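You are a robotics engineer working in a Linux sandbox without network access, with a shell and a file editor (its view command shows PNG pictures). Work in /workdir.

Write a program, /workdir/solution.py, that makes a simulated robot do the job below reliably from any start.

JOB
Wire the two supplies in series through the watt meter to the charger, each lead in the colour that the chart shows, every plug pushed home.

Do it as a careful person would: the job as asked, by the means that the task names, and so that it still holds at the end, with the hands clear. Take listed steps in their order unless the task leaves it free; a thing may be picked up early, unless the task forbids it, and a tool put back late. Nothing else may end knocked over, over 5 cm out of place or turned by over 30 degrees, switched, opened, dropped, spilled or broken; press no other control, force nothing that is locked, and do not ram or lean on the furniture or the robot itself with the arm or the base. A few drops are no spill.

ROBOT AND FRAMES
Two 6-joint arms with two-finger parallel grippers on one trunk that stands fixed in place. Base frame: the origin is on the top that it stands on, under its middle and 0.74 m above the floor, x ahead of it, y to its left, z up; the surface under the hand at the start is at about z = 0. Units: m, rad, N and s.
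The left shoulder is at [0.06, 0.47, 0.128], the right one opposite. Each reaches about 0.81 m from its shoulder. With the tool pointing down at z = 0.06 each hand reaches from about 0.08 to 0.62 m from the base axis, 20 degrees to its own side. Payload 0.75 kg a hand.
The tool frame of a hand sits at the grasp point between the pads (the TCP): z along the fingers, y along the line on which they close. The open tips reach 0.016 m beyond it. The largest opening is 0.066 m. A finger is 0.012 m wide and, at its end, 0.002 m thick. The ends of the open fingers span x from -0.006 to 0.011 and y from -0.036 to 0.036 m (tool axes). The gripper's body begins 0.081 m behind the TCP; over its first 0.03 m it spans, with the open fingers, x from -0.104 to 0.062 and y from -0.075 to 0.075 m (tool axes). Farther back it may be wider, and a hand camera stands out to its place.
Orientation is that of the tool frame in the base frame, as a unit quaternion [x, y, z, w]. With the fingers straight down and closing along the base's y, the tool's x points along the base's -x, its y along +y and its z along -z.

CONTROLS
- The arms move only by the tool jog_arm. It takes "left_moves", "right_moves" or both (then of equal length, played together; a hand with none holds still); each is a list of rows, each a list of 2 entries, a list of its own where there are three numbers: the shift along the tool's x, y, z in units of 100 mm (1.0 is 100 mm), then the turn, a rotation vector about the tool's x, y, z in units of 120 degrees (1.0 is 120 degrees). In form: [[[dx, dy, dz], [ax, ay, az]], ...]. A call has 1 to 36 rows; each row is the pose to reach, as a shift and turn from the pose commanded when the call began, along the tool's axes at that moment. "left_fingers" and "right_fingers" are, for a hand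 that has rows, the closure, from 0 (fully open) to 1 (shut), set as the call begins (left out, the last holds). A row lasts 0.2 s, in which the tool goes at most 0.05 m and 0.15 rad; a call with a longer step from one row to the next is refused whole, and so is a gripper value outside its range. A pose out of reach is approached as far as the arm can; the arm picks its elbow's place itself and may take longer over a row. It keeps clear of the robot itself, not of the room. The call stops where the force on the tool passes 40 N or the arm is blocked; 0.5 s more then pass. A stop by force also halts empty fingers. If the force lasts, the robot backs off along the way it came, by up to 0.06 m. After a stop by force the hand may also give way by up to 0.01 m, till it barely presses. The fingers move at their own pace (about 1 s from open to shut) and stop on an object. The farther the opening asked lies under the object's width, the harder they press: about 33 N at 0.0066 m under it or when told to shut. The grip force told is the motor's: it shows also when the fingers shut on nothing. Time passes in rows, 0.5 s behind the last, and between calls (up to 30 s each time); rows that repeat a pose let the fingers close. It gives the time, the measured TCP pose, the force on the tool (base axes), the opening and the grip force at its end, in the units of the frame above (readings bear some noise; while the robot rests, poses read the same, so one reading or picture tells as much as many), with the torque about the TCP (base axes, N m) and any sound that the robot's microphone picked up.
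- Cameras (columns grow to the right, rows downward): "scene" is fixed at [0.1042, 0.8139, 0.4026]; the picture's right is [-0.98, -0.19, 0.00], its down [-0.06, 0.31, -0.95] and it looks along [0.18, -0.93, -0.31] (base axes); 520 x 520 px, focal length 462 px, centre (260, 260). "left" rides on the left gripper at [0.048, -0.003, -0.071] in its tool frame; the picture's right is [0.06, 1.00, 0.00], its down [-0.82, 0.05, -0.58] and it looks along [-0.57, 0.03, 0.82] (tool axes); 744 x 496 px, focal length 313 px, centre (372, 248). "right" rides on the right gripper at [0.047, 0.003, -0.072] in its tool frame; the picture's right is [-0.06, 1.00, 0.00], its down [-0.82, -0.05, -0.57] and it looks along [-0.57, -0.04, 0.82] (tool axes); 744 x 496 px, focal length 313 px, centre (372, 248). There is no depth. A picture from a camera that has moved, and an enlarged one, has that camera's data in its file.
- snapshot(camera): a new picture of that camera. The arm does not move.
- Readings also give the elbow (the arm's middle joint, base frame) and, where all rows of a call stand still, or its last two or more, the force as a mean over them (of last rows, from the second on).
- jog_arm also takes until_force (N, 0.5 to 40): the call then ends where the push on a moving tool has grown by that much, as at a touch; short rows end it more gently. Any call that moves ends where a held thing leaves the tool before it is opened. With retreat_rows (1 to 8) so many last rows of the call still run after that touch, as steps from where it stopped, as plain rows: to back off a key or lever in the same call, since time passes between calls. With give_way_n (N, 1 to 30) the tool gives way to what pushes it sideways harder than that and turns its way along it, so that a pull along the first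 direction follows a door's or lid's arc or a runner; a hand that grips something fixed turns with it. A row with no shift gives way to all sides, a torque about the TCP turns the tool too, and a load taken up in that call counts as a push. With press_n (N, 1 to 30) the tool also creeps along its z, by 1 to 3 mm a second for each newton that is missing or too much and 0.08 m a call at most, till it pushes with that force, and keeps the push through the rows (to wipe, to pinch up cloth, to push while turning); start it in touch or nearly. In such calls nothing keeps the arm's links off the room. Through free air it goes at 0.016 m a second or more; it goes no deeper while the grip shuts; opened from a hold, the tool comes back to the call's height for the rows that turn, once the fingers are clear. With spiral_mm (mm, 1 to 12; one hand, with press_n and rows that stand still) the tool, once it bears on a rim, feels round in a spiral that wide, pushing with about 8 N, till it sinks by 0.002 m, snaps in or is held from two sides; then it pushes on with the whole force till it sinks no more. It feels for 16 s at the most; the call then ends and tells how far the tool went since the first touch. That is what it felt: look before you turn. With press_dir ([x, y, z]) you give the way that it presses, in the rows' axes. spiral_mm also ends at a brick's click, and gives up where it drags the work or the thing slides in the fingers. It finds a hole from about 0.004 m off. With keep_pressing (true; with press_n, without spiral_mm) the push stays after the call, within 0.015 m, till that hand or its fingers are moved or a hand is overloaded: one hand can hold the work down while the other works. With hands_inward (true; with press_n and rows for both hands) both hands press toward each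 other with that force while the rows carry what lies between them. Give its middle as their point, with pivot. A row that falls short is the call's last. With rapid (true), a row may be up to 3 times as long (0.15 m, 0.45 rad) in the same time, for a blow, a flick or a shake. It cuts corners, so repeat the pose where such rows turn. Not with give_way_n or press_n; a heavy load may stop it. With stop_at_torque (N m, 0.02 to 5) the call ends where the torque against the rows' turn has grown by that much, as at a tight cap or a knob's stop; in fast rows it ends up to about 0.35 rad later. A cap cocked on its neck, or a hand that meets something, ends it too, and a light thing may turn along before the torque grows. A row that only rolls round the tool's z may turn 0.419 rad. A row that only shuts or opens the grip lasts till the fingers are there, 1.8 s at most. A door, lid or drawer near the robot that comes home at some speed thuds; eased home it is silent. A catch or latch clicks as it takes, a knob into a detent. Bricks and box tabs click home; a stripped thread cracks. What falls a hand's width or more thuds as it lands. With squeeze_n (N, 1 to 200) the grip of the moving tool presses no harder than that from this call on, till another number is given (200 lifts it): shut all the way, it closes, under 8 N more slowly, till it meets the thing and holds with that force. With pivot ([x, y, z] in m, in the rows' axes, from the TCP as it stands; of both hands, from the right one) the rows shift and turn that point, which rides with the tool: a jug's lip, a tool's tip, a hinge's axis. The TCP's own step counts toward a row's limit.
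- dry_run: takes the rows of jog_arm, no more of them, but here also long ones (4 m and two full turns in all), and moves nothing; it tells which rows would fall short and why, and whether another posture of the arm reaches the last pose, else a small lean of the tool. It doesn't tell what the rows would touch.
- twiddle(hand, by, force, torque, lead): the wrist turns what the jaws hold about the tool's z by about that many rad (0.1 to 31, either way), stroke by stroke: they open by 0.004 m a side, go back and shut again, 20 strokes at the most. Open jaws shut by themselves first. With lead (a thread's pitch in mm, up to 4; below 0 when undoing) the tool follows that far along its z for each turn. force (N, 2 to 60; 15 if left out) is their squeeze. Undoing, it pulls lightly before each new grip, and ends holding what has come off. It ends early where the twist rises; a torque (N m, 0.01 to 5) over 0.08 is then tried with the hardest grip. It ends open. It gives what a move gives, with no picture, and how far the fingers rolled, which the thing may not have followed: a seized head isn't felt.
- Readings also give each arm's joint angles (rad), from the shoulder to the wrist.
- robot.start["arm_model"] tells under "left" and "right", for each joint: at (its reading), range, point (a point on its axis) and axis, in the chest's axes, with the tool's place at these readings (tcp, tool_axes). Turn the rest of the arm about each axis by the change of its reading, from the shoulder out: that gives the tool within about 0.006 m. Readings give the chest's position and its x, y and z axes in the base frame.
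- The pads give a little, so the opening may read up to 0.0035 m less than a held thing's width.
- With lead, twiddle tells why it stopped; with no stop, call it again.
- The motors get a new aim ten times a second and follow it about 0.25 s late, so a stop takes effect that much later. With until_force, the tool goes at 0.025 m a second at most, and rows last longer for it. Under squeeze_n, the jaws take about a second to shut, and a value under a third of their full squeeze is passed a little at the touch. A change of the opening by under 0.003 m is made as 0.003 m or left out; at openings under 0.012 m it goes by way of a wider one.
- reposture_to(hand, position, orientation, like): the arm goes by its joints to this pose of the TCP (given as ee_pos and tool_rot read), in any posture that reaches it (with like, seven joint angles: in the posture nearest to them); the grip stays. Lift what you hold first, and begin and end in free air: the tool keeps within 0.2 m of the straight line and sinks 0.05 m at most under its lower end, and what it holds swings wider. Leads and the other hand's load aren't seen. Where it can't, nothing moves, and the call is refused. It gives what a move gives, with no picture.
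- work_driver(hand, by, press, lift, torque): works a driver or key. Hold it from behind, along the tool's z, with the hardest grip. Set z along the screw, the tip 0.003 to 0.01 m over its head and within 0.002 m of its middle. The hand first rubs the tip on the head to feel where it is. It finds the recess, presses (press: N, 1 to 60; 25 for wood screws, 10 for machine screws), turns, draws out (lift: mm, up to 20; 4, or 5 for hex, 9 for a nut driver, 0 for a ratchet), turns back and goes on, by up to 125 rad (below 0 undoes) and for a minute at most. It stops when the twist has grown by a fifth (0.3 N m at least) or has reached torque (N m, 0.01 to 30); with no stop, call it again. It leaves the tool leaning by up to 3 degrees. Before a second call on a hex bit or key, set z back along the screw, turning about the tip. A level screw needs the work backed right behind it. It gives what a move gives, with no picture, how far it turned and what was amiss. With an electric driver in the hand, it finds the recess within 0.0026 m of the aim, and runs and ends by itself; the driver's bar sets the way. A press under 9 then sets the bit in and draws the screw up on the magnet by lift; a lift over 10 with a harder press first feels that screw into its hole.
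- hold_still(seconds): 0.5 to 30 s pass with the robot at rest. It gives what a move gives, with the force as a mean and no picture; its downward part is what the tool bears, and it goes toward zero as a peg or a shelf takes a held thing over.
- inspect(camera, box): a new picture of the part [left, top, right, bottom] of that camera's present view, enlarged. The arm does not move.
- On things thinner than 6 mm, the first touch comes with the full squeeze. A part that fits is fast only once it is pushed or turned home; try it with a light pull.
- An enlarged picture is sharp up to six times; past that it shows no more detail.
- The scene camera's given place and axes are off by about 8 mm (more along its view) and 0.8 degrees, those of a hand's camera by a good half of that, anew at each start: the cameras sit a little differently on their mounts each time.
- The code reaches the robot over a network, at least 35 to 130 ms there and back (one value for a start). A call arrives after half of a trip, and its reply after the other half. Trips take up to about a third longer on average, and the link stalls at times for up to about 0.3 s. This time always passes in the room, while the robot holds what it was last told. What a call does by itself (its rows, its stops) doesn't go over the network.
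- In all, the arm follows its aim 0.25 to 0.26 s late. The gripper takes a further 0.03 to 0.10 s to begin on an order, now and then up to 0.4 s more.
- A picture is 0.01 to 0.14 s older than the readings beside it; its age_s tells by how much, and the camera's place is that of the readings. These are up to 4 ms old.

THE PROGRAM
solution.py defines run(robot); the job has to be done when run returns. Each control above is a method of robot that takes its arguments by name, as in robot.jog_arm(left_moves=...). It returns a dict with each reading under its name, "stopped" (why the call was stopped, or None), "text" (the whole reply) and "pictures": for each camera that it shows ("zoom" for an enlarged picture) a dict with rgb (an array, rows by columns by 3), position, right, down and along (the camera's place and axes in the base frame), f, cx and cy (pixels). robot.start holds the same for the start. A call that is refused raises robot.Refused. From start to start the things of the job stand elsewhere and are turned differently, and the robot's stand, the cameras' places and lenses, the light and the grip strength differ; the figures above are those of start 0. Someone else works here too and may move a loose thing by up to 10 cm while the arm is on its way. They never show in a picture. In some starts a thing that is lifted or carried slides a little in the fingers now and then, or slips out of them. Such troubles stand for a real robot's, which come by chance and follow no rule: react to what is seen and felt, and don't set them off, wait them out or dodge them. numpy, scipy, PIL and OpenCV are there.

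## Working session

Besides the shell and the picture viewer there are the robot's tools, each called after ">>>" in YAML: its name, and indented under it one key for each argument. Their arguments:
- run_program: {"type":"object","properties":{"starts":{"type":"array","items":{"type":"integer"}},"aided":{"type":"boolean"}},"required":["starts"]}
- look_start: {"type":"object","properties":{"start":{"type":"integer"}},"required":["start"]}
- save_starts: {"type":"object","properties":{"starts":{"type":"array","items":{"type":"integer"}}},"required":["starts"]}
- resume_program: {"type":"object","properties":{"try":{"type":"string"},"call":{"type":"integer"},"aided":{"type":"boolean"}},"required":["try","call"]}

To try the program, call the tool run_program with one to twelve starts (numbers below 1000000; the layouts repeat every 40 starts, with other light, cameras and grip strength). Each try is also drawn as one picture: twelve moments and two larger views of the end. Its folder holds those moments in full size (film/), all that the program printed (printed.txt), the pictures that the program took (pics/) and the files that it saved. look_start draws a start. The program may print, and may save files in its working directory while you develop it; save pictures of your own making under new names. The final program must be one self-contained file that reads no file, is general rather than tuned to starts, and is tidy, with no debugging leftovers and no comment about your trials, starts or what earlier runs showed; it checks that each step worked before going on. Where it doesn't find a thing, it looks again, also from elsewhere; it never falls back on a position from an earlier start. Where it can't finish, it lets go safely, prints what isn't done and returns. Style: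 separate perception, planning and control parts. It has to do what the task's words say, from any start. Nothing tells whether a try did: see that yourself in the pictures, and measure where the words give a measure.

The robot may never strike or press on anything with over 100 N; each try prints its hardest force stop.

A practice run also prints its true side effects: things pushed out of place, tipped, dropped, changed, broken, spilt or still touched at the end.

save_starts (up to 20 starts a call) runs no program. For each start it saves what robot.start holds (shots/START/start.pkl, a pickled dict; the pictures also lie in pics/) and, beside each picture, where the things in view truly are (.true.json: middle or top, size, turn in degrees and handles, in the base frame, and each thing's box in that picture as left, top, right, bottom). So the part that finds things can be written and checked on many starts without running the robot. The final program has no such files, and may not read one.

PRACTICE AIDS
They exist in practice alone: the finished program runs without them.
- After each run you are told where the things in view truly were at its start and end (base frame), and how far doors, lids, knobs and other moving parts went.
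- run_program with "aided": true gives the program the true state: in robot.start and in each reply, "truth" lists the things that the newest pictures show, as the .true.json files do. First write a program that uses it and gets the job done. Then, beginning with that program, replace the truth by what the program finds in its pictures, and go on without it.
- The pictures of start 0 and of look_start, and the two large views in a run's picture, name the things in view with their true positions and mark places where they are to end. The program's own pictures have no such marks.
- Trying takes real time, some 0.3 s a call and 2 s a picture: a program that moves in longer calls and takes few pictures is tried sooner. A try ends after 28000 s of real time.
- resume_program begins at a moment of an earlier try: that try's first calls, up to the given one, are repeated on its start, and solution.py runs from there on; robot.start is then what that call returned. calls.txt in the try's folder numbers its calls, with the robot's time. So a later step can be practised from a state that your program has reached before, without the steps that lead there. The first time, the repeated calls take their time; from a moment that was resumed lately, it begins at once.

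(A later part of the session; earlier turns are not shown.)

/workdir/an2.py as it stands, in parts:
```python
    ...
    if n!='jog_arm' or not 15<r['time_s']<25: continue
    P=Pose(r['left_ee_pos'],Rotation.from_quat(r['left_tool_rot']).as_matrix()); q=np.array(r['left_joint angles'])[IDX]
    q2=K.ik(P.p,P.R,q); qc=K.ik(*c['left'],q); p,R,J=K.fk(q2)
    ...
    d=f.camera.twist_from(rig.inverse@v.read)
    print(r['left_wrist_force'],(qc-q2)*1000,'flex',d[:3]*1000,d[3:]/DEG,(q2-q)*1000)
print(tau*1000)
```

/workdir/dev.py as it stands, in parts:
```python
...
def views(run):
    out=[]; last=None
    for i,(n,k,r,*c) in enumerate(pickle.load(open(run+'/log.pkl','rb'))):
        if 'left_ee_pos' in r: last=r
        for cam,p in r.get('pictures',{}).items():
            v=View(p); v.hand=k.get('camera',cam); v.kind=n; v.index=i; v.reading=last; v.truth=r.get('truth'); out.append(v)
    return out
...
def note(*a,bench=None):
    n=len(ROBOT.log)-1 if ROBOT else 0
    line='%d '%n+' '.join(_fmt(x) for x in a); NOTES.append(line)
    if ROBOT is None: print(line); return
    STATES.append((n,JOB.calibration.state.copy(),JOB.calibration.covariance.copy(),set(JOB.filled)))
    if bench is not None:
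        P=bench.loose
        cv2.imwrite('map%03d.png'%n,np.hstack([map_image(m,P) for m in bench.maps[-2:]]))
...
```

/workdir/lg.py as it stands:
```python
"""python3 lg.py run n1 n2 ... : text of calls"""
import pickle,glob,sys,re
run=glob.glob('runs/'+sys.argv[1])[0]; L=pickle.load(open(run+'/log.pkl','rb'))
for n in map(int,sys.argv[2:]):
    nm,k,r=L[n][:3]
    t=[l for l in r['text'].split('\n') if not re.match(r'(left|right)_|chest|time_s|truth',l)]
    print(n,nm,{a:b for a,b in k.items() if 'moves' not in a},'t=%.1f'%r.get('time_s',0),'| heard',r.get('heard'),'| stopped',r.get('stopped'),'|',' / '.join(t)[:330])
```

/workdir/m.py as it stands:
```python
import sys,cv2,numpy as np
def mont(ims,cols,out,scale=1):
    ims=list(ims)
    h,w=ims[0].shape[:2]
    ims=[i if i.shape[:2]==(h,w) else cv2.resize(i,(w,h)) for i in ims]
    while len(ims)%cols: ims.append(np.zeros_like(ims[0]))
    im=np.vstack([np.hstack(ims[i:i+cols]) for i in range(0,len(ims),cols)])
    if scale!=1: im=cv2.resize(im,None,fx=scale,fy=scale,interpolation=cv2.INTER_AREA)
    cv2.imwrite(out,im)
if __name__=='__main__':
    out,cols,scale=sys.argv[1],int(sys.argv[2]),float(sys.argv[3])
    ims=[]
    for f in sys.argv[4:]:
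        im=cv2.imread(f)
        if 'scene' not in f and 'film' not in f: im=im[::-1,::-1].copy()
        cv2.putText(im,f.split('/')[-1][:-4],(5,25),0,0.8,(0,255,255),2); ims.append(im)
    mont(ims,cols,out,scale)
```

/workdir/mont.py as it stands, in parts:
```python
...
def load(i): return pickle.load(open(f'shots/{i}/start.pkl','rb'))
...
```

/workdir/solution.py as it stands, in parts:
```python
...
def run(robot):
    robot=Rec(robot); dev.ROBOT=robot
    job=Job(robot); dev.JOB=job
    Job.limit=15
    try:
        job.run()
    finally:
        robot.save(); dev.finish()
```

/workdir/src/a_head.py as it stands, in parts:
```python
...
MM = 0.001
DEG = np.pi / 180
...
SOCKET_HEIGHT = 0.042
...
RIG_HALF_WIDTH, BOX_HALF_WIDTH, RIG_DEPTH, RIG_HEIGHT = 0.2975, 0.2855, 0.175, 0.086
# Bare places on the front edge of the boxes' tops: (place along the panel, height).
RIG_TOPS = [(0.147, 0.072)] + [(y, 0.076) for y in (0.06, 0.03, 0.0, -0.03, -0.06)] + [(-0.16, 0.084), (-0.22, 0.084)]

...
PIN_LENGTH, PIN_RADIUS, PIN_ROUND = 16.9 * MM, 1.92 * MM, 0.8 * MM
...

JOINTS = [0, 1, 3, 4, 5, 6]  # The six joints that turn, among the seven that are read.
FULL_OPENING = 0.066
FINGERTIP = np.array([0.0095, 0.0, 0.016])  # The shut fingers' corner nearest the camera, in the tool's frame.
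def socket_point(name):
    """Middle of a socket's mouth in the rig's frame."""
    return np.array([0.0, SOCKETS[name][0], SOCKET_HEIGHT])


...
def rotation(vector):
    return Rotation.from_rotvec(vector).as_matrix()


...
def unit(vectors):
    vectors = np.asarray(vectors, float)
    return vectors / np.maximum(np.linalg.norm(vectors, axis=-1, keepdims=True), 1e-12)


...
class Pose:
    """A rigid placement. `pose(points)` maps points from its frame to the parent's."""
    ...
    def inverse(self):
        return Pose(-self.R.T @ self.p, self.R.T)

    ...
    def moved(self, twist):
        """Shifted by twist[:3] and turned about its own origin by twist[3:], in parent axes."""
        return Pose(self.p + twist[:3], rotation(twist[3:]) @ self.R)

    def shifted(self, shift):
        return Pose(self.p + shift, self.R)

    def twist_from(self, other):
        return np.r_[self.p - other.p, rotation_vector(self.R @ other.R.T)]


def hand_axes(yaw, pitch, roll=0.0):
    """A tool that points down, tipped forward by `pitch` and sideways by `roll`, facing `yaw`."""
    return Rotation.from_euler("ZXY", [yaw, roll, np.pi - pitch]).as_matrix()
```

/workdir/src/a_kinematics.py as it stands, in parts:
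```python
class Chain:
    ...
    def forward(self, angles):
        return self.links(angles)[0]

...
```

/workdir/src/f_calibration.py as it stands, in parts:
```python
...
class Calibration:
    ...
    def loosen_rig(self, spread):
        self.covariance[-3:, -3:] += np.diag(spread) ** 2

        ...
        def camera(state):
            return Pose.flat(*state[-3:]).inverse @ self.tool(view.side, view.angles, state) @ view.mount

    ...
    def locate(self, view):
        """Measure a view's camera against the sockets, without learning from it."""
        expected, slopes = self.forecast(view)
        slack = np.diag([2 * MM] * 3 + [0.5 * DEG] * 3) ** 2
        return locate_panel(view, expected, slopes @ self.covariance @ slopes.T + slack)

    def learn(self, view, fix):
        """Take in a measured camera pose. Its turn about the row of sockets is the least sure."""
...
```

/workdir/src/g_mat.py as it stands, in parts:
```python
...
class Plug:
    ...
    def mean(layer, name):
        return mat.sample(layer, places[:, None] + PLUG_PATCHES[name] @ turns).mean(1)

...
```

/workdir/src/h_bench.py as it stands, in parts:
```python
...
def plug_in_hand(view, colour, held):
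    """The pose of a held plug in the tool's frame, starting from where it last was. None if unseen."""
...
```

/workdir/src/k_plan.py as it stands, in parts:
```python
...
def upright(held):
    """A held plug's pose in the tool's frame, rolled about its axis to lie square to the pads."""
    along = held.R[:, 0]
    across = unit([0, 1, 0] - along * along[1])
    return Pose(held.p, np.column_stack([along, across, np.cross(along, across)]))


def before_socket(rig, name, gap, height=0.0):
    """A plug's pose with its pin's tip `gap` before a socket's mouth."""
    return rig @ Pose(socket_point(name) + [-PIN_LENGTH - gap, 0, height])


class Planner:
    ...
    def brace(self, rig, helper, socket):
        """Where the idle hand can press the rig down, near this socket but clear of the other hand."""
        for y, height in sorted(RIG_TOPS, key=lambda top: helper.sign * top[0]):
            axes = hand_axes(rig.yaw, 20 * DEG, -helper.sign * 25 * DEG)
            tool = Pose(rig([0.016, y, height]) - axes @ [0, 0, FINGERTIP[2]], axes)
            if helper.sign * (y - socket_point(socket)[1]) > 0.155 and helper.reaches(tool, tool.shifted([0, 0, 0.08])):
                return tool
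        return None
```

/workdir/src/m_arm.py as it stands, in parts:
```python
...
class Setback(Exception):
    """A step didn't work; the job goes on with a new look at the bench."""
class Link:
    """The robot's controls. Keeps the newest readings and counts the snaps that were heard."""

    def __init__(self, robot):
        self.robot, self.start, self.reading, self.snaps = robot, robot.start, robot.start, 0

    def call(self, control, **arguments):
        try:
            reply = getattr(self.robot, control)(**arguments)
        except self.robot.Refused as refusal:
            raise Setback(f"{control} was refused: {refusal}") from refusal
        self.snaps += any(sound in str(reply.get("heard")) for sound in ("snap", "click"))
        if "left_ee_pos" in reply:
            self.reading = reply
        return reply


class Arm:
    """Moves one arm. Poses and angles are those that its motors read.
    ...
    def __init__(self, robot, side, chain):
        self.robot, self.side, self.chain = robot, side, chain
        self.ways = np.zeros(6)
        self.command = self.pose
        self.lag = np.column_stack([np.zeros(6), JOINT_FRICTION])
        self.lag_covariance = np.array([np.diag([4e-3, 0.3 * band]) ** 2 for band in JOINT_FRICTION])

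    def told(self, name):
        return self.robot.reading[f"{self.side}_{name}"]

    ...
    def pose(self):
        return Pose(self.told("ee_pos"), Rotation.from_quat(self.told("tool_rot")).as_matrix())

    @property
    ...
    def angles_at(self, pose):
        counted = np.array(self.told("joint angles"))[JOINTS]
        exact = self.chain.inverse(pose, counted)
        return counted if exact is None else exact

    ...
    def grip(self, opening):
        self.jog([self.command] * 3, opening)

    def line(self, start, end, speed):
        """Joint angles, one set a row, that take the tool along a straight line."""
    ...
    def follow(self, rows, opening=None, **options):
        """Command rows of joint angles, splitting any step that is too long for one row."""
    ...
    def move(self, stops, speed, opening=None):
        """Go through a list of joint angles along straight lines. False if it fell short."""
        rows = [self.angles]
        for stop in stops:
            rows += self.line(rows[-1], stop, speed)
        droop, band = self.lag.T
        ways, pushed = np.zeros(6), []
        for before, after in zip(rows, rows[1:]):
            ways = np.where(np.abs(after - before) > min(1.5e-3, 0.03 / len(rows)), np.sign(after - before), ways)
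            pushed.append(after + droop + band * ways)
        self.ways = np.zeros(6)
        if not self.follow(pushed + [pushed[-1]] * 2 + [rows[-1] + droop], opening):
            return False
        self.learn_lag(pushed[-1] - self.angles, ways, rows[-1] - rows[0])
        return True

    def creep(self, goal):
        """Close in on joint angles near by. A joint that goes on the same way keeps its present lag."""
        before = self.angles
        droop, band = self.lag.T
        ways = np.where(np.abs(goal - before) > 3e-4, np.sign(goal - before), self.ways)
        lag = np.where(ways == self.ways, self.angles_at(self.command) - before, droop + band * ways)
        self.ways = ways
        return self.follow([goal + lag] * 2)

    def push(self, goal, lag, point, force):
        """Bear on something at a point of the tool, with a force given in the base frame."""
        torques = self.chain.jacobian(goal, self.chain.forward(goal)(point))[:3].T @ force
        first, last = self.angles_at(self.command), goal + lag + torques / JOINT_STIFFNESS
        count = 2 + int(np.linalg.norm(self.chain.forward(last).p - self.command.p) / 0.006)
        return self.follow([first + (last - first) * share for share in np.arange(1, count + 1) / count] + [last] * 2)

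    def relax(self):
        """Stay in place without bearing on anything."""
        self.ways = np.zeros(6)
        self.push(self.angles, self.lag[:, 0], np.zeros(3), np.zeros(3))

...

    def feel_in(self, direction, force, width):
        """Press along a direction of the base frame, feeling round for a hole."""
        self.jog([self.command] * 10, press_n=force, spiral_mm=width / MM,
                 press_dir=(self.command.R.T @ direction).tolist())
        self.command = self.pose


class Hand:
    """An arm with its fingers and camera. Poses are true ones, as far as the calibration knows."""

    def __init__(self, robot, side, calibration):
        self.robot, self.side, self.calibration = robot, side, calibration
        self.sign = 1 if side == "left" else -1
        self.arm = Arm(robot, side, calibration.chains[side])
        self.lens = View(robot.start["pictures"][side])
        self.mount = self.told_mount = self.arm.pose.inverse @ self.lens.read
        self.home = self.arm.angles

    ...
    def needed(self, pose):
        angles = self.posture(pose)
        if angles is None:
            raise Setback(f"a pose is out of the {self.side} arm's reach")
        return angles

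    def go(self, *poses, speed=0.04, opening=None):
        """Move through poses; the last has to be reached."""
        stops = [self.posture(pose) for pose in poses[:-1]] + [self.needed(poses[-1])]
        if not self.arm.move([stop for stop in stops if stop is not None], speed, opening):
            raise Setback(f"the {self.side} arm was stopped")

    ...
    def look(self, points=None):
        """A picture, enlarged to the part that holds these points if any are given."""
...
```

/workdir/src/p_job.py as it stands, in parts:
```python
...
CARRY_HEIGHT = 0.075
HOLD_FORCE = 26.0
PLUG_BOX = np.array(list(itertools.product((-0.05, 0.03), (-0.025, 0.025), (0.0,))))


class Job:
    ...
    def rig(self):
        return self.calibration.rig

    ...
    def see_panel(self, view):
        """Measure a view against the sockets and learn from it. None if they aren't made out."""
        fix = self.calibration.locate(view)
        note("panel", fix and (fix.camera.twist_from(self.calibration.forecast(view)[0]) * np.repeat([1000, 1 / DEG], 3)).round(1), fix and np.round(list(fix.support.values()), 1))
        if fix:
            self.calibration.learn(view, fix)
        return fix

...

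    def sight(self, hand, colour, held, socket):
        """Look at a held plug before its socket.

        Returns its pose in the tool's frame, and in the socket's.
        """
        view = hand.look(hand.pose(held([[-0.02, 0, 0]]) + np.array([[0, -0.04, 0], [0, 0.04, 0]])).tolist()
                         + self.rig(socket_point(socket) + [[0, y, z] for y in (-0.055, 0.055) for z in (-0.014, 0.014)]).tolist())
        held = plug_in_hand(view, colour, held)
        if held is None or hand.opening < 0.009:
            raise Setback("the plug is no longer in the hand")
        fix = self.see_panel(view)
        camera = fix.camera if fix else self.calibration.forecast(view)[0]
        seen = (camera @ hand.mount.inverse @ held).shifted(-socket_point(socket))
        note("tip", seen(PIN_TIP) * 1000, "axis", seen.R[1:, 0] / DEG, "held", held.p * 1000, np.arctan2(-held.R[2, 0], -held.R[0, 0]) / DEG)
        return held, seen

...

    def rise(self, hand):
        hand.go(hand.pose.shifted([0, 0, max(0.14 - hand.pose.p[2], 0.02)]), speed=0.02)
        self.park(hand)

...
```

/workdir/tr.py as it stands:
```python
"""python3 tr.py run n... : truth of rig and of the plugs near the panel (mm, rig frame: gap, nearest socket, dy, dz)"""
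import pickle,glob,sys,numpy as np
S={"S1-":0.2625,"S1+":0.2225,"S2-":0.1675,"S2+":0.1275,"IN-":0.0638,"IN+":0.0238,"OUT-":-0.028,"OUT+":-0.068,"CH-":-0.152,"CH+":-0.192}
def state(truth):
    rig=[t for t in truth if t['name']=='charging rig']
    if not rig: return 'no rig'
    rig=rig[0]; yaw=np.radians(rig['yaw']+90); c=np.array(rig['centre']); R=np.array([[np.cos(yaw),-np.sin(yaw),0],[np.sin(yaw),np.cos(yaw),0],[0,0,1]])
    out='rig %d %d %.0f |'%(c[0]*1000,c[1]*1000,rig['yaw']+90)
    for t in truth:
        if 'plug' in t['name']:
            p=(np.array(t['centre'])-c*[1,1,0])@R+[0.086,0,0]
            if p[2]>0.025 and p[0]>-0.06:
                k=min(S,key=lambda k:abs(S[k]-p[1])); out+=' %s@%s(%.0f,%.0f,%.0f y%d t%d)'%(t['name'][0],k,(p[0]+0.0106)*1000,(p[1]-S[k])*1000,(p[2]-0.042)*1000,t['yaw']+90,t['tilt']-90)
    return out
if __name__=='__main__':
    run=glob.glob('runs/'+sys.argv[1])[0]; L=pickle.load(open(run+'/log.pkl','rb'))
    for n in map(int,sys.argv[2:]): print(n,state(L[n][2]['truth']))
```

View /workdir/tmp/a.png

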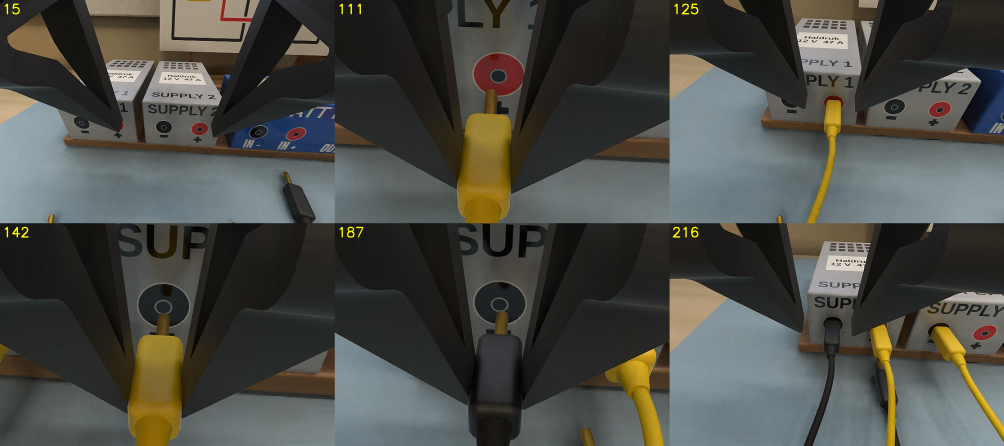

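```bash
cd /workdir
python3 - <<'E'
import re
p='/workdir/src/m_arm.py'; s=open(p).read()
s=s.replace('''    """The robot's controls. Keeps the newest readings and counts the snaps that were heard."""

    def __init__(self, robot):
        self.robot, self.start, self.reading, self.snaps = robot, robot.start, robot.start, 0
''','''    """The robot's controls. Keeps the newest readings and commands, and counts the snaps heard."""

    def __init__(self, robot):
        self.robot, self.start, self.reading, self.snaps = robot, robot.start, robot.start, 0
        self.commands = {side: self.pose(side) for side in SIDES}

    def pose(self, side):
        return Pose(self.reading[f"{side}_ee_pos"], Rotation.from_quat(self.reading[f"{side}_tool_rot"]).as_matrix())
''')
s=s.replace('''            self.reading = reply
        return reply
''','''            self.reading = reply
        if reply.get("stopped"):
            self.commands = {side: self.pose(side) for side in SIDES}
        return reply
''')
s=s.replace('''        self.ways = np.zeros(6)
        self.command = self.pose
        self.lag =''','''        self.lag =''')
s=s.replace('''        return Pose(self.told("ee_pos"), Rotation.from_quat(self.told("tool_rot")).as_matrix())
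''','''        return self.robot.pose(self.side)

    @property
    def command(self):
        return self.robot.commands[self.side]
''')
s=s.replace('''                self.command = self.pose
                return False
            self.command = batch[-1]
''','''                self.robot.commands[self.side] = self.pose
                return False
            self.robot.commands[self.side] = batch[-1]
''')
s=s.replace('''        self.ways = np.zeros(6)
        if not self.follow(pushed''','''        if not self.follow(pushed''')
a=s.index('    def creep('); b=s.index('    def push(')
s=s[:a]+'''    def run_up(self, goal, travel, lag=None):
        """Back off and come to joint angles with every joint sliding the way of `travel`.

        Returns the lag that the joints end with. Given that lag, the next run is exact.
        """
        ways = np.where(travel < 0, -1.0, 1.0)
        droop, band = self.lag.T
        lag = droop + band * ways if lag is None else lag
        start = goal + lag - ways * np.maximum(np.abs(travel), 4e-3)
        back = start - 2 * band * ways
        rows = [back] * 3 + [start + (goal + lag - start) * share for share in np.linspace(0, 1, 5)] + [goal + lag] * 2
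        if not self.follow(rows):
            raise Setback(f"the {self.side} arm was stopped")
        return self.angles_at(self.command) - self.angles

'''+s[b:]
s=s.replace('''        self.ways = np.zeros(6)
        self.push(''','''        self.push(''')
a=s.index('    def feel_in('); b=s.index('\n\nclass Hand')
s=s[:a].rstrip()+'\n'+s[b:]
open(p,'w').write(s)
p='/workdir/src/a_head.py'; s=open(p).read()
s=s.replace('JOINTS = [0, 1','SIDES = ("left", "right")\nJOINTS = [0, 1')
s=s.replace('''RIG_TOPS = [(0.147, 0.072)] + [(y, 0.076) for y in (0.06, 0.03, 0.0, -0.03, -0.06)] + [(-0.16, 0.084), (-0.22, 0.084)]''',
'''RIG_TOPS = [(0.147, 0.077)] + [(y, 0.081) for y in (0.06, 0.03, 0.0, -0.03, -0.06)] + [(-0.16, 0.084), (-0.22, 0.084)]''')
open(p,'w').write(s)
p='/workdir/src/k_plan.py'; s=open(p).read()
s=s.replace('rig([0.016, y, height]) - axes','rig([0.016, y, height + 0.004]) - axes')
open(p,'w').write(s)
E
cat > src/n_insertion.py <<'E'


# ======================================================================================
# Control: one plug into one socket
# ======================================================================================

ENTERED = 5.5 * MM  # From this depth on, a pin is past its socket's funnel.


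class Insertion:
    """A held plug on the axis of a socket. `mouth` is the tool's pose with the pin's tip in the mouth."""

    def __init__(self, hand, axes, tip, mouth):
        self.hand, self.axes, self.tip, self.mouth = hand, axes, tip, mouth
        self.travel = self.angles_for([4 * MM, 0, 0]) - self.angles_for([-4 * MM, 0, 0])
        self.lag = None

    @property
    def place(self):
        """The pin's tip from the socket's mouth, in the rig's axes."""
        return (self.hand.pose(self.tip) - self.mouth(self.tip)) @ self.axes

    @property
    def depth(self):
        return self.place[0]

    def angles_for(self, place):
        return self.hand.needed(self.mouth.shifted(self.axes @ place))

    def come_to(self, place):
        self.lag = self.hand.arm.run_up(self.angles_for(place), self.travel, self.lag)
        note("come", (self.place - place) * 1000)

    def push(self, force, place):
        went_on = self.hand.arm.push(self.angles_for(place), self.lag, self.tip, force * self.axes[:, 0])
        note("push", force, self.place * 1000, np.round(self.hand.arm.told("wrist_force")), self.hand.robot.snaps, went_on)
        return went_on

    def press(self, force):
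        return self.push(force, [self.depth + 1 * MM, 0, 0])

    def sound(self, sight_line):
        """Touch the panel above the hole. A picture tells the socket's direction; this tells how far it is."""
        self.come_to([-4 * MM, 0, 6 * MM])
        self.push(5, [0, 0, 6 * MM])
        if abs(self.depth) > 3.5 * MM:
            return False
        self.mouth = self.mouth.shifted(sight_line * self.depth / (sight_line @ self.axes[:, 0]))
        return True

    def enter(self):
        """Slide the pin into the hole with little force. False if it is caught at the mouth."""
        for _ in range(3):
            self.come_to([-1.5 * MM, 0, 0])
            if np.linalg.norm(self.place[1:]) < 0.3 * MM:
                break
        self.push(0, [4 * MM, 0, 0])
        for force in (4, 7, 9):
            if self.depth < ENTERED:
                self.press(force)
        return self.depth > ENTERED

    def back_out(self):
        """Draw the pin straight out, to a little before the panel."""
        self.hand.arm.relax()
        for force in (0, 6, 12, 18, 24):
            if self.depth > -3 * MM:
                self.hand.arm.push(self.angles_for([-8 * MM, 0, 0]), self.hand.arm.lag[:, 0], self.tip, -force * self.axes[:, 0])
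        self.hand.arm.relax()
E
python3 - <<'E'
p='/workdir/src/p_job.py'; s=open(p).read()
a=s.index('    def sight('); b=s.index('    def rise(')
s=s[:a]+'''    def in_hand(self, view, hand, colour, held):
        held = plug_in_hand(view, colour, held)
        if held is None or hand.opening < 0.009:
            raise Setback("the plug is no longer in the hand")
        note("held", held.p * 1000, np.arctan2(-held.R[2, 0], -held.R[0, 0]) / DEG)
        return held

    def line_up(self, hand, colour, held, socket):
        """Bring a held plug before its socket and see how the two stand to each other.

        Returns the plug's pose in the tool's frame, the insertion and the line of sight.
        """
        for _ in range(3):
            hand.go(*(before_socket(self.rig, socket, gap) @ upright(held).inverse for gap in (0.017, 0.009)), speed=0.008)
            view = hand.look(np.vstack([(hand.pose @ held)([[-0.04, 0, 0]]), self.rig(socket_point(socket) + SOCKET_BOX)]))
            held, fix = self.in_hand(view, hand, colour, held), self.calibration.locate(view)
            if fix is None or fix.support.get(socket, 0) < 0.4:
                note("no rim", fix and fix.support)
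                continue
            seen = (fix.camera @ hand.mount.inverse @ held).shifted(-socket_point(socket))
            note("tip", seen(PIN_TIP) * 1000, "axis", seen.R[1:, 0] / DEG)
            if np.linalg.norm(seen(PIN_TIP)[1:]) < 4.5 * MM and np.linalg.norm(seen.R[1:, 0]) < 3 * DEG:
                tip = hand.pose @ Pose(held(PIN_TIP))
                square = tip.moved(np.r_[-self.rig.R @ seen(PIN_TIP), self.rig.R @ np.cross(seen.R[:, 0], [1, 0, 0])])
                insertion = Insertion(hand, self.rig.R, held(PIN_TIP), square @ Pose(-held(PIN_TIP)))
                return held, insertion, unit(square.p - view.camera.p)
            self.calibration.learn(view, fix)
        raise Setback("the socket was not made out")

    def press_home(self, insertion, socket):
        """Push a plug along its axis, harder and harder, till it snaps in. False if it doesn't.

        Before the push gets hard enough to turn the rig, the other hand holds that down.
        """
        helper = next(other for other in self.hands if other is not insertion.hand)
        turning_force = 10.0 / (abs(socket_point(socket)[1]) + RIG_HALF_WIDTH)
        snaps, braced = self.robot.snaps, False
        try:
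            for force in np.arange(9, 35, 2.5):
                if not braced and (force > turning_force or insertion.depth > PIN_LENGTH):
                    braced = True
                    self.hold_rig(helper, socket)
                if not insertion.press(force) or self.robot.snaps > snaps or insertion.depth > PIN_LENGTH + 6 * MM:
                    break
            return self.robot.snaps > snaps
        finally:
            shift = max(0.0, insertion.depth - PIN_LENGTH)
            insertion.hand.arm.relax()
            self.calibration.loosen_rig(np.array([0.5 * MM, 0.3 * MM, 0.1 * DEG]) * (1 + shift / MM))
            if braced:
                helper.arm.relax()
                self.rise(helper)

    def hold_rig(self, helper, socket):
        """Press the rig onto the mat with the idle hand's fingertips."""
        tool = self.planner.brace(self.rig, helper, socket)
        if tool:
            helper.go(tool.shifted([0, 0.03 * helper.sign, 0.2]), tool.shifted([0, 0, 0.04]), opening=0.0)
            helper.go(tool.shifted([0, 0, 5 * MM]), speed=0.01)
            for force in (8, HOLD_FORCE):
                helper.arm.push(helper.arm.angles, helper.arm.lag[:, 0], FINGERTIP * [0, 0, 1], np.array([0, 0, -force]))
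                note("hold", self.rig.inverse(helper.pose(FINGERTIP * [0, 0, 1])) * 1000, np.round(helper.arm.told("wrist_force")))

    def plug_in(self, hand, colour, held, socket):
        """Carry a held plug to its socket, line it up by eye and touch, and push it home."""
        hand.go(before_socket(self.rig, socket, 0.03, CARRY_HEIGHT - SOCKET_HEIGHT) @ upright(held).inverse, speed=0.02)
        held = self.in_hand(hand.look((hand.pose @ held)(PLUG_BOX)), hand, colour, held)
        for _ in range(4):
            held, insertion, sight_line = self.line_up(hand, colour, held, socket)
            snaps = self.robot.snaps
            if insertion.sound(sight_line) and insertion.enter() and (self.robot.snaps > snaps or self.press_home(insertion, socket)):
                self.filled.add(socket)
                hand.arm.grip(0.028)
                hand.go(hand.pose.shifted([0, 0, 0.025]), Pose(self.rig([-0.05, socket_point(socket)[1], 0.1]), hand_axes(self.rig.yaw, 22 * DEG)), speed=0.015, opening=None)
                note("CHECK", socket)
                hand.arm.grip(FULL_OPENING)
                self.see_panel(hand.look(self.rig(socket_point(socket) + [[x, y, z] for x in (0, -0.045) for y in (-0.11, 0.11) for z in (-0.014, 0.014)])))
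                return
            note("RETRY")
            insertion.back_out()
        raise Setback("the plug didn't go home")

'''+s[b:]
s=s.replace('HOLD_FORCE = 26.0','HOLD_FORCE = 27.0')
s=s.replace('''(0.0,))))
''','''(0.0,))))
SOCKET_BOX = np.array(list(itertools.product((0.0,), (-0.035, 0.035), (-0.014, 0.014))))
''',1)
open(p,'w').write(s)
E
sed -i 's/Job.limit=15/Job.limit=6/' solution.py; python3 -c "import dev"
```

```text
(no output)
```

>>> run_program:
  starts: [49,67,42]
  aided: true

```text
start 49: the program ran to its end; ended at 675 s after 392 calls; force stops 0; side effects: none; picture: runs/017_start49/film.png
truly, at the start (base frame, m): yellow lead middle [0.19, 0.097, 0.005]; yellow banana plug middle [0.283, 0.145, 0.007], turned -82.0 degrees; yellow banana plug middle [0.296, 0.088, 0.007], turned -78.0 degrees; black lead middle [0.189, 0.261, 0.003]; black banana plug middle [0.295, 0.266, 0.007], turned -104.0 degrees; black banana plug middle [0.28, 0.206, 0.007], turned -104.0 degrees; red lead middle [0.2, -0.14, 0.003]; red banana plug middle [0.301, -0.107, 0.007], turned -89.0 degrees; red banana plug middle [0.303, -0.169, 0.007], turned -89.0 degrees; black lead middle [0.207, 0.046, 0.003]; black banana plug middle [0.313, 0.038, 0.007], turned -111.0 degrees; black banana plug middle [0.29, -0.02, 0.007], turned -112.0 degrees; red lead middle [0.196, -0.262, 0.003]; red banana plug middle [0.299, -0.238, 0.007], turned -94.0 degrees; red banana plug middle [0.296, -0.299, 0.007], turned -94.0 degrees; charging rig middle [0.46, 0.034, 0.043], turned -90.0 degrees
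truly, at the end (base frame, m): yellow lead middle [0.191, 0.09, 0.003]; yellow banana plug middle [0.283, 0.145, 0.007], turned -79.0 degrees; yellow banana plug middle [0.295, 0.085, 0.007], turned -72.0 degrees; black lead middle [0.243, 0.14, 0.015]; black banana plug middle [0.299, 0.255, 0.007], turned -45.0 degrees; black banana plug middle [0.362, 0.098, 0.042], turned -90.0 degrees; red lead middle [0.2, -0.138, 0.003]; red banana plug middle [0.301, -0.097, 0.007], turned -86.0 degrees; red banana plug middle [0.303, -0.169, 0.007], turned -89.0 degrees; black lead middle [0.263, -0.055, 0.023]; black banana plug middle [0.361, 0.006, 0.042], turned -90.0 degrees; black banana plug middle [0.36, -0.118, 0.042], turned -91.0 degrees; red lead middle [0.263, -0.096, 0.025]; red banana plug middle [0.361, -0.034, 0.042], turned -90.0 degrees; red banana plug middle [0.361, -0.158, 0.042], turned -91.0 degrees
filled 5 steps 6 ["100 SETBACK the plug didn't go home"]

start 67: the program ran to its end; ended at 550 s after 308 calls; force stops 0; side effects: none; picture: runs/017_start67/film.png
truly, at the start (base frame, m): yellow lead middle [0.133, 0.119, 0.003]; yellow banana plug middle [0.235, 0.147, 0.007], turned -91.0 degrees; yellow banana plug middle [0.234, 0.085, 0.007], turned -91.0 degrees; black lead middle [0.17, 0.268, 0.003]; black banana plug middle [0.26, 0.325, 0.007], turned -75.0 degrees; black banana plug middle [0.276, 0.265, 0.007], turned -75.0 degrees; red lead middle [0.17, -0.112, 0.003]; red banana plug middle [0.273, -0.085, 0.007], turned -92.0 degrees; red banana plug middle [0.271, -0.147, 0.007], turned -92.0 degrees; black lead middle [0.212, 0.015, 0.003]; black banana plug middle [0.316, 0.035, 0.007], turned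 -96.0 degrees; black banana plug middle [0.31, -0.026, 0.007], turned -96.0 degrees; red lead middle [0.14, -0.277, 0.003]; red banana plug middle [0.214, -0.2, 0.007], turned -61.0 degrees; red banana plug middle [0.244, -0.255, 0.007], turned -61.0 degrees; charging rig middle [0.459, 0.057, 0.043], turned -91.0 degrees
truly, at the end (base frame, m): yellow lead middle [0.266, 0.257, 0.025]; yellow banana plug middle [0.366, 0.282, 0.042], turned -91.0 degrees; yellow banana plug middle [0.365, 0.227, 0.042], turned -91.0 degrees; black lead middle [0.275, 0.224, 0.025]; black banana plug middle [0.367, 0.321, 0.042], turned -91.0 degrees; black banana plug middle [0.362, 0.123, 0.042], turned -92.0 degrees; red lead middle [0.263, 0.137, 0.026]; red banana plug middle [0.364, 0.186, 0.042], turned -91.0 degrees; red banana plug middle [0.361, 0.083, 0.042], turned -91.0 degrees; black lead middle [0.227, 0.056, 0.003]; black banana plug middle [0.322, 0.033, 0.007], turned -124.0 degrees; black banana plug middle [0.306, -0.025, 0.007], turned -125.0 degrees; red lead middle [0.14, -0.277, 0.003]; red banana plug middle [0.214, -0.2, 0.007], turned -61.0 degrees; red banana plug middle [0.244, -0.255, 0.007], turned -61.0 degrees
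filled 6 steps 6 []

start 42: the program ran to its end; ended at 431 s after 253 calls; force stops 0; side effects: none; picture: runs/017_start42/film.png
truly, at the start (base frame, m): yellow lead middle [0.19, 0.106, 0.003]; yellow banana plug middle [0.276, 0.17, 0.007], turned -71.0 degrees; yellow banana plug middle [0.295, 0.112, 0.007], turned -68.0 degrees; black lead middle [0.144, 0.242, 0.003]; black banana plug middle [0.24, 0.289, 0.007], turned -81.0 degrees; black banana plug middle [0.25, 0.228, 0.007], turned -81.0 degrees; red lead middle [0.151, -0.08, 0.003]; red banana plug middle [0.254, -0.055, 0.007], turned -93.0 degrees; red banana plug middle [0.251, -0.117, 0.007], turned -93.0 degrees; black lead middle [0.192, 0.026, 0.004]; black banana plug middle [0.294, 0.054, 0.007], turned -90.0 degrees; black banana plug middle [0.293, 0.004, 0.007], turned -85.0 degrees; red lead middle [0.193, -0.268, 0.003]; red banana plug middle [0.281, -0.209, 0.007], turned -73.0 degrees; red banana plug middle [0.299, -0.268, 0.007], turned -73.0 degrees; charging rig middle [0.457, 0.046, 0.043], turned -88.0 degrees
truly, at the end (base frame, m): yellow lead middle [0.261, 0.208, 0.024]; yellow banana plug middle [0.351, 0.265, 0.042], turned -88.0 degrees; yellow banana plug middle [0.353, 0.21, 0.042], turned -88.0 degrees; black lead middle [0.264, 0.205, 0.024]; black banana plug middle [0.35, 0.305, 0.042], turned -88.0 degrees; black banana plug middle [0.357, 0.107, 0.042], turned -88.0 degrees; red lead middle [0.151, -0.08, 0.003]; red banana plug middle [0.254, -0.055, 0.007], turned -93.0 degrees; red banana plug middle [0.251, -0.117, 0.007], turned -93.0 degrees; black lead middle [0.264, -0.051, 0.025]; black banana plug middle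 [0.359, 0.014, 0.042], turned -88.0 degrees; black banana plug middle [0.364, -0.109, 0.042], turned -88.0 degrees; red lead middle [0.193, -0.268, 0.003]; red banana plug middle [0.281, -0.209, 0.007], turned -73.0 degrees; red banana plug middle [0.299, -0.268, 0.007], turned -73.0 degrees
filled 6 steps 6 []
```

```bash
cd /workdir; cat > ins.py <<'E'
"""python3 ins.py runglob : one line per insertion attempt"""
import glob,sys,re
for run in sorted(glob.glob('runs/'+sys.argv[1])):
    print('==',run[5:]); line=''
    for l in open(run+'/notes.txt'):
        w=l.split(); nums=lambda: [float(x) for x in re.search(r'\[([^\]]*)\]',l).group(1).split()]
        if w[1]=='STEP': line+='\n%s %s %s %s:'%(w[0],w[2][0],w[3][0],re.search(r'\] -?\d+ (.*) cost',l).group(1).replace('supply ','S').replace('meter ','').replace('charger','CH').replace(' ',''))
        elif w[1]=='come': p=nums(); line+=' c(%.1f,%.1f)'%(p[1],p[2])
        elif w[1]=='push':
            p=nums()
            line+=' T%.1f'%p[0] if w[2]=='5' else (' 0:%.1f(%.1f,%.1f)'%tuple(p) if w[2]=='0' else ' %s:%.1f'%(w[2],p[0])); last=p
        elif w[1]=='hold': line+=' H%s'%l.split()[-1].strip(']')
        elif w[1]=='CHECK': line+=' HOME(%.1f,%.1f)'%(last[1],last[2])
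        elif w[1]=='RETRY': line+=' (%.1f,%.1f)\n   %s retry'%(last[1],last[2],w[0])
        elif w[1] in('SETBACK','no'): line+=' '+' '.join(w[1:])
    print(line.strip('\n'))
E
python3 ins.py '017*'
```

```text
== 017_start42
35 r b CH-: c(0.5,0.5) T-0.3 c(0.1,-0.1) 0:2.9(-0.2,-0.3) 4:5.2 7:8.1 9:11.3 11.5:12.3 14:13.2 16.5:17.0 HOME(0.4,0.0)
67 l b out-: c(-0.1,-0.0) T0.1 c(-0.0,0.2) 0:2.7(-0.1,0.2) 4:4.7 7:6.4 9:10.9 11.5:12.1 14:12.8 16.5:16.6 HOME(-0.2,0.0)
99 l y S1+: c(-0.2,-0.1) T1.1 c(-0.4,-0.9) c(0.2,0.9) c(0.1,-0.3) 0:3.4(-0.0,-0.0) 4:5.0 7:6.0 9:8.6 11.5:10.8 14:11.9 16.5:12.7 19:15.3 H6.0 H24.0 21.5:17.1 HOME(-0.2,-0.0)
142 l y S2-: c(0.6,0.0) T1.1 c(-0.8,-0.1) c(0.5,0.3) c(-0.2,-0.1) 0:3.9(0.0,0.0) 4:5.7 9:8.9 11.5:11.3 14:12.4 16.5:12.8 19:14.7 21.5:17.2 HOME(-0.4,0.0)
177 l b in-: c(-0.0,-0.1) T1.1 c(0.1,0.8) c(-0.4,-1.0) c(0.6,0.8) 0:3.1(0.1,-0.3) 4:4.6 7:6.4 9:9.0 11.5:11.3 14:12.1 16.5:12.6 19:14.3 21.5:17.1 HOME(-0.2,0.4)
213 l b S1-: c(-0.6,-1.0) T1.7 c(0.6,0.8) c(-0.4,-0.1) c(-0.1,-0.0) 0:1.8(0.2,-0.6) 4:1.9 7:5.2 9:8.7 9:10.7 11.5:11.6 14:12.3 16.5:13.3 H4.0 H28.0 19:15.6 21.5:17.3 HOME(0.1,-0.2)
== 017_start49
35 r b CH-: c(0.8,1.0) T0.3 c(-0.9,-1.0) c(0.1,0.9) c(-0.2,0.8) 0:0.8(1.1,-0.0) 4:0.8 7:0.9 9:1.3 (0.8,-0.0)
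   55 retry c(-0.6,0.3) T-0.0 c(0.2,-0.4) c(0.3,0.5) c(-0.2,0.4) 0:1.6(-0.0,-0.4) 4:1.6 7:1.6 9:5.2 (-0.4,0.1)
   69 retry c(-0.5,-0.8) T-0.1 c(0.4,0.3) c(0.9,2.0) c(-1.0,-0.9) 0:0.9(0.4,-1.3) 4:0.9 7:1.0 9:1.0 (0.3,-1.2)
   83 retry c(0.7,0.0) T-0.1 c(-0.5,-0.5) c(1.8,1.3) c(-1.1,0.4) 0:1.6(0.1,-0.7) 4:1.5 7:1.6 9:1.7 (0.2,-0.7)
   97 retry SETBACK the plug didn't go home
107 r r out+: c(1.1,0.9) T0.1 c(1.1,-0.2) c(-0.3,-0.1) c(-0.7,1.2) 0:1.5(0.0,-0.1) 4:1.4 7:1.5 9:1.5 (-0.1,-0.1)
   127 retry c(1.9,3.2) T-0.0 c(1.0,1.0) c(-0.9,-0.2) c(0.6,-1.3) 0:0.9(0.4,-0.7) 4:0.9 7:1.1 9:1.4 (0.1,-0.3)
   141 retry c(0.9,1.0) T0.0 c(-0.0,0.1) 0:1.5(0.3,-0.4) 4:1.5 7:1.7 9:1.7 (0.2,-0.2)
   155 retry c(-0.6,3.9) T-0.3 c(1.7,-2.2) c(-0.8,0.8) c(-1.4,-1.1) 0:1.3(0.7,0.2) 4:1.4 7:1.6 9:6.4 9:10.3 11.5:11.8 14:13.0 16.5:16.4 HOME(-0.0,-0.0)
196 r r CH+: c(-1.2,-0.2) T-0.5 c(0.8,0.0) c(-1.6,-0.7) c(1.0,0.8) 0:1.5(0.8,0.2) 4:4.0 7:5.7 9:9.3 11.5:11.1 14:11.9 16.5:12.3 19:12.7 H6.0 H24.0 21.5:13.0 24:15.0 26.5:17.2 HOME(0.2,-0.2)
241 l b out-: c(-0.5,0.5) T0.6 c(-0.8,0.1) c(-0.6,-1.1) c(0.5,1.0) 0:3.5(-0.2,0.4) 4:5.1 7:9.4 9:10.8 11.5:11.6 14:12.0 16.5:12.4 19:12.9 21.5:16.5 HOME(-1.0,0.6)
277 r b CH-: c(-2.0,-0.9) T0.3 c(0.5,0.1) c(0.2,-0.0) 0:1.1(0.2,-0.7) 4:1.1 7:1.2 9:1.4 (-0.0,-0.6)
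   296 retry c(0.2,-0.9) T0.4 c(-1.2,0.3) c(0.2,-0.0) 0:1.0(0.9,-0.2) 4:1.1 7:1.7 9:1.8 (0.0,-0.2)
   309 retry c(-0.4,-0.8) T0.4 c(0.7,0.4) c(0.1,-0.0) 0:0.8(0.5,-0.8) 4:1.0 7:1.5 9:1.5 (-0.3,-0.5)
   322 retry c(0.4,-0.1) T0.3 c(-0.0,-0.4) c(-0.3,-1.5) c(-0.2,1.6) 0:1.7(-0.0,0.0) 4:1.7 7:5.7 9:10.8 11.5:12.6 14:15.7 HOME(-0.4,0.1)
349 l b in-: c(-1.6,-1.0) T0.8 c(0.9,0.5) c(-1.2,-0.9) c(1.3,0.1) 0:1.5(-0.8,-0.4) 4:1.6 7:1.6 9:1.7 (-0.9,-0.4)
   369 retry c(-1.8,0.5) T0.4 c(0.1,-0.1) 0:1.8(0.1,0.2) 4:4.4 7:7.4 9:11.2 11.5:13.1 14:17.2 HOME(-0.4,0.2)
== 017_start67
35 l b in-: c(-1.3,2.1) T0.5 c(1.1,-1.1) c(-1.2,-0.4) c(0.7,0.4) 0:1.8(0.1,0.0) 4:1.8 7:1.9 9:5.6 9:6.5 11.5:10.4 14:11.4 16.5:11.8 19:12.5 21.5:12.9 24:17.2 HOME(-0.5,-0.4)
73 l b S1-: c(-0.4,-1.0) T1.8 c(0.8,0.1) c(0.5,-0.7) c(-1.0,0.5) 0:1.3(-0.0,-0.7) 4:1.3 7:3.8 9:7.8 9:11.2 11.5:12.9 14:16.1 HOME(0.1,0.2)
107 l y S1+: c(2.1,-2.3) T1.1 c(-1.0,0.4) c(0.3,0.8) c(-1.7,-0.5) 0:2.9(0.2,-0.3) 4:3.7 7:4.9 9:6.6 9:7.9 11.5:10.0 14:11.8 16.5:12.8 19:14.9 H5.0 H23.0 21.5:16.9 HOME(-0.5,-0.1)
151 l y S2-: c(0.4,-2.0) T1.8 c(-0.9,0.6) c(1.1,-0.5) c(-0.4,-0.3) 0:1.8(-0.2,0.2) 4:3.4 7:5.1 9:6.8 9:8.3 11.5:10.8 14:11.7 16.5:12.2 19:12.4 21.5:13.4 H7.0 H26.0 24:17.1 HOME(-0.8,-0.0)
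196 l r S2+: c(0.7,-0.5) T2.1 c(0.4,1.4) c(-0.3,-0.1) c(-1.1,-0.9) 0:1.4(0.1,-0.7) 4:1.5 7:1.7 9:4.4 (0.3,-0.7)
   218 retry c(0.1,0.1) T1.6 c(0.7,-0.2) c(0.7,-0.4) c(-0.5,-0.3) 0:1.3(-0.5,-0.1) 4:1.5 7:4.9 9:7.1 9:8.9 11.5:11.1 14:11.6 16.5:11.9 19:12.7 21.5:13.2 H3.0 H21.0 24:17.3 HOME(-0.3,-0.7)
257 l r in+: c(-0.9,1.7) T-0.4 c(1.8,0.4) c(-2.1,-0.3) c(1.3,0.2) 0:1.6(-0.3,-0.2) 4:1.7 7:1.8 9:1.6 (-0.9,-0.4)
   277 retry c(-1.6,1.0) T0.0 c(1.2,-0.9) c(-2.3,0.5) c(1.1,-0.3) 0:1.4(-0.4,-0.1) 4:4.7 7:6.2 9:8.5 11.5:9.2 14:9.3 16.5:9.4 19:11.7 21.5:12.1 24:12.7 26.5:13.1 29:17.6 HOME(-0.6,-0.6)
```

```bash
cd /workdir; cat > jl.py <<'E'
"""per-joint lag (command - reading) in mrad after each call, replaying the commands"""
from dev import *
def replay(run):
    L=pickle.load(open(glob.glob('runs/'+run)[0]+'/log.pkl','rb'))
    class R: start=L[0][2]
    job=Job(R); link=job.robot; out={}
    for n,(nm,k,r) in enumerate(L):
        if n==0: continue
        if 'left_ee_pos' in r: link.reading=r
        for h in job.hands:
            mv=k.get(h.side+'_moves')
            if mv:
                c0=link.commands[h.side]; poses=[c0@Pose(np.array(a)*.1,rotation(np.array(b)*120*DEG)) for a,b in mv]
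                link.commands[h.side]=poses[-1]
                out[n]=(h.side,np.array([h.arm.angles_at(p) for p in poses]),h.arm.angles,r['time_s'],np.array(r[h.side+'_wrist_force']))
        if r.get('stopped'): link.commands={s:link.pose(s) for s in SIDES}
    return job,out
if __name__=='__main__':
    job,out=replay(sys.argv[1]); a,b=map(int,sys.argv[2:4]); ref=None
    np.set_printoptions(precision=1,floatmode='fixed')
    for n in range(a,b+1):
        if n in out:
            s,c,q,t,F=out[n]; ref=q if ref is None else ref
            print(n,len(c),'q',(q-ref)*1000,'lag',(c[-1]-q)*1000,'trav',(c[-1]-c[min(3,len(c)-1)])*1000)
E
python3 jl.py 017_start49 112 160 | awk '$2==10' | cut -c1-150; echo; python3 jl.py 017_start67 265 290 | awk '$2==10'| cut -c1-150
```

```text
117 10 q [ 194.2  466.5 -880.8   86.2  430.5  -28.3] lag [-3.7 -2.9  2.3  1.0 -6.6 -0.5] trav [-16.0  13.3 -25.5  -0.9 -12.6 -16.9]
119 10 q [ 170.8  466.1 -911.8  119.3  463.4  -66.6] lag [ -5.5   7.6 -11.3   4.7  -1.3  -5.8] trav [-14.4  12.5 -21.7   4.0   5.8 -17.1]
121 10 q [ 166.6  481.8 -914.4  118.4  454.5  -64.1] lag [-6.4  2.5 -2.9  4.4 -6.5 -8.4] trav [-14.4  12.5 -21.7   4.0   5.8 -17.1]
122 10 q [ 166.0  470.5 -893.1  114.7  434.7  -63.9] lag [ -6.8   8.7 -15.9   7.7   8.1 -11.2] trav [-14.4  12.5 -21.7   4.0   5.8 -17.1]
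123 10 q [ 163.9  478.3 -913.2  117.5  459.5  -71.2] lag [-5.0  7.2 -8.7  8.2 -2.1 -6.6] trav [-14.4  12.5 -21.7   4.0   5.8 -17.1]
133 10 q [ 182.1  459.4 -898.5   81.2  446.9  -37.3] lag [-5.2  6.7 -9.2  6.2 -0.2 -6.7] trav [-14.5  12.0 -21.0   4.0   4.9 -17.5]
135 10 q [ 180.3  469.0 -886.7   79.5  428.7  -31.4] lag [ -7.9   9.2 -11.0   7.8   3.0 -10.7] trav [-14.5  12.0 -21.0   4.0   4.9 -17.5]
136 10 q [ 175.7  475.7 -896.5   84.3  444.2  -42.3] lag [-6.0  5.1 -3.0  4.6 -9.3 -3.8] trav [-14.5  12.0 -21.0   4.0   4.9 -17.5]
137 10 q [ 178.3  472.1 -883.8   78.9  422.4  -31.7] lag [-6.7  4.6 -7.6  6.8  0.1 -7.5] trav [-14.5  12.0 -21.0   4.0   4.9 -17.5]
149 10 q [ 170.3  464.5 -908.4  121.8  460.8  -63.6] lag [-6.6  5.7 -6.2  6.8 -5.4 -7.5] trav [-14.4  12.5 -21.7   4.0   5.8 -17.1]
151 10 q [ 160.9  476.0 -904.9  126.0  444.3  -67.3] lag [-3.3  4.6 -3.3  2.8 -5.7 -4.3] trav [-14.4  12.5 -21.7   4.0   5.8 -17.1]

269 10 q [-56.4  80.5 -38.4  -0.4 -61.6 -33.1] lag [-6.3  2.2 -3.7  3.0 -2.6 -8.6] trav [-14.8  13.3 -22.1   4.0   5.2 -18.1]
271 10 q [-59.8  90.6 -29.7  -4.9 -70.9 -34.0] lag [ -6.4   6.8 -10.3   6.3  -3.5  -6.9] trav [-14.8  13.3 -22.1   4.0   5.2 -18.1]
272 10 q [-59.1 102.6 -46.8  -2.1 -70.4 -25.2] lag [ -7.1  -0.6   0.2   6.9  -4.9 -14.0] trav [-14.8  13.3 -22.1   4.0   5.2 -18.1]
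273 10 q [-62.1  91.4 -31.5   1.8 -72.1 -39.6] lag [-4.8  3.3 -4.6  3.6 -4.7 -6.7] trav [-14.8  13.3 -22.1   4.0   5.2 -18.1]
285 10 q [ -76.6   99.4  -80.0   65.6  -13.7 -112.5] lag [-7.7  6.1 -6.9  6.3 -2.8 -9.1] trav [-14.4  14.0 -23.3   4.0   6.9 -17.0]
287 10 q [ -85.4  110.2  -70.7   69.5  -29.3 -113.0] lag [ -6.1   5.5  -8.8   6.6  -2.8 -12.4] trav [-14.4  14.0 -23.3   4.0   6.9 -17.0]
288 10 q [ -83.3  113.0  -79.8   71.8  -29.7 -124.3] lag [-6.5  2.1 -1.6  4.5 -2.4 -4.5] trav [-14.4  14.0 -23.3   4.0   6.9 -17.0]
289 10 q [ -84.6  107.4  -68.5   72.7  -29.3 -113.6] lag [-5.8  4.3 -5.8  1.6 -2.4 -7.2] trav [-14.4  14.0 -23.3   4.0   6.9 -17.0]
```

```bash
cd /workdir; cat > tmp/j2.py <<'E'
from jl import *
run='017_start49'; job,out=replay(run); L=pickle.load(open('runs/'+run+'/log.pkl','rb'))
np.set_printoptions(precision=1,floatmode='fixed')
for n in (119,121,122,123,133,135,136,137):
    s,c,q,t,F=out[n]; r=L[n][2]; j=np.array(r[s+'_joint angles'])[JOINTS]
    print(n,'cmd-joint',(c[-1]-j)*1000,'ik-joint',(q-j)*1000)
print(r[s+'_ee_pos'],r[s+'_tool_rot'],r[s+'_joint angles'])
ch={h.side:h.arm.chain for h in job.hands}
for s in SIDES:
    T=[]
    for n,(nm,k,r) in enumerate(L):
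        if s+'_moves' in k and r[s+'_ee_pos'][2]<.06:
            p=Pose(r[s+'_ee_pos'],Rotation.from_quat(r[s+'_tool_rot']).as_matrix())
            T.append(p.twist_from(ch[s].forward(np.array(r[s+'_joint angles'])[JOINTS]))*1000)
    T=np.array(T); print(s,'mean',T.mean(0),'sd',T.std(0),'sd of diffs/1.41',np.diff(T,axis=0).std(0)/1.41)
E
PYTHONPATH=. python3 tmp/j2.py
```

```text
Traceback (most recent call last):
  File "/workdir/tmp/j2.py", line 1, in <module>
    from jl import *
  File "/workdir/jl.py", line 2, in <module>
    from dev import *
  File "/workdir/dev.py", line 2, in <module>
    for _f in sorted(glob.glob('/workdir/src/*.py')): exec(compile(open(_f).read(),_f,'exec'))
                                                      ~~~~^^^^^^^^^^^^^^^^^^^^^^^^^^^^^^^^^^^^
  File "/workdir/src/a_head.py", line 11, in <module>
    import cv2
ModuleNotFoundError: No module named 'cv2'
```

```bash
cd /workdir; echo $PYTHONPATH; python3 - < tmp/j2.py
```

```text
119 cmd-joint [ -6.9   7.6 -13.2   6.4  -1.7  -5.9] ik-joint [-1.4 -0.0 -1.9  1.7 -0.3 -0.1]
121 cmd-joint [-6.1  2.2 -3.4  5.1 -4.7 -9.9] ik-joint [ 0.4 -0.3 -0.5  0.8  1.8 -1.5]
122 cmd-joint [ -6.9   8.1 -14.1   7.8   7.1 -10.5] ik-joint [-0.2 -0.6  1.8  0.1 -1.0  0.7]
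123 cmd-joint [-6.3  7.3 -8.0  9.1 -2.3 -8.3] ik-joint [-1.3  0.2  0.7  0.9 -0.2 -1.7]
133 cmd-joint [-5.3  7.0 -7.7  4.8 -1.0 -5.5] ik-joint [-0.1  0.3  1.4 -1.4 -0.8  1.3]
135 cmd-joint [ -7.8   9.1 -11.7   5.7   2.9  -9.6] ik-joint [ 0.1 -0.1 -0.8 -2.1 -0.1  1.1]
136 cmd-joint [-7.5  4.7 -3.5  6.3 -9.9 -6.6] ik-joint [-1.5 -0.4 -0.5  1.7 -0.5 -2.8]
137 cmd-joint [-7.6  5.6 -9.5  8.1  0.9 -7.7] ik-joint [-1.0  1.0 -1.9  1.3  0.7 -0.1]
[0.3368, -0.0316, 0.0523] [-0.006, 0.99, 0.011, 0.141] [1.1, 0.548, 0.0, 1.395, -0.276, 1.063, 1.204]
left mean [ 0.1  0.1 -0.0 -0.2  0.2 -0.0] sd [0.3 0.3 0.3 1.0 1.3 1.4] sd of diffs/1.41 [0.3 0.2 0.4 1.0 1.2 1.3]
right mean [ 0.2 -0.0 -0.1 -0.1 -0.0 -0.3] sd [0.3 0.3 0.3 1.1 0.9 1.0] sd of diffs/1.41 [0.2 0.3 0.3 1.0 0.9 1.0]
```

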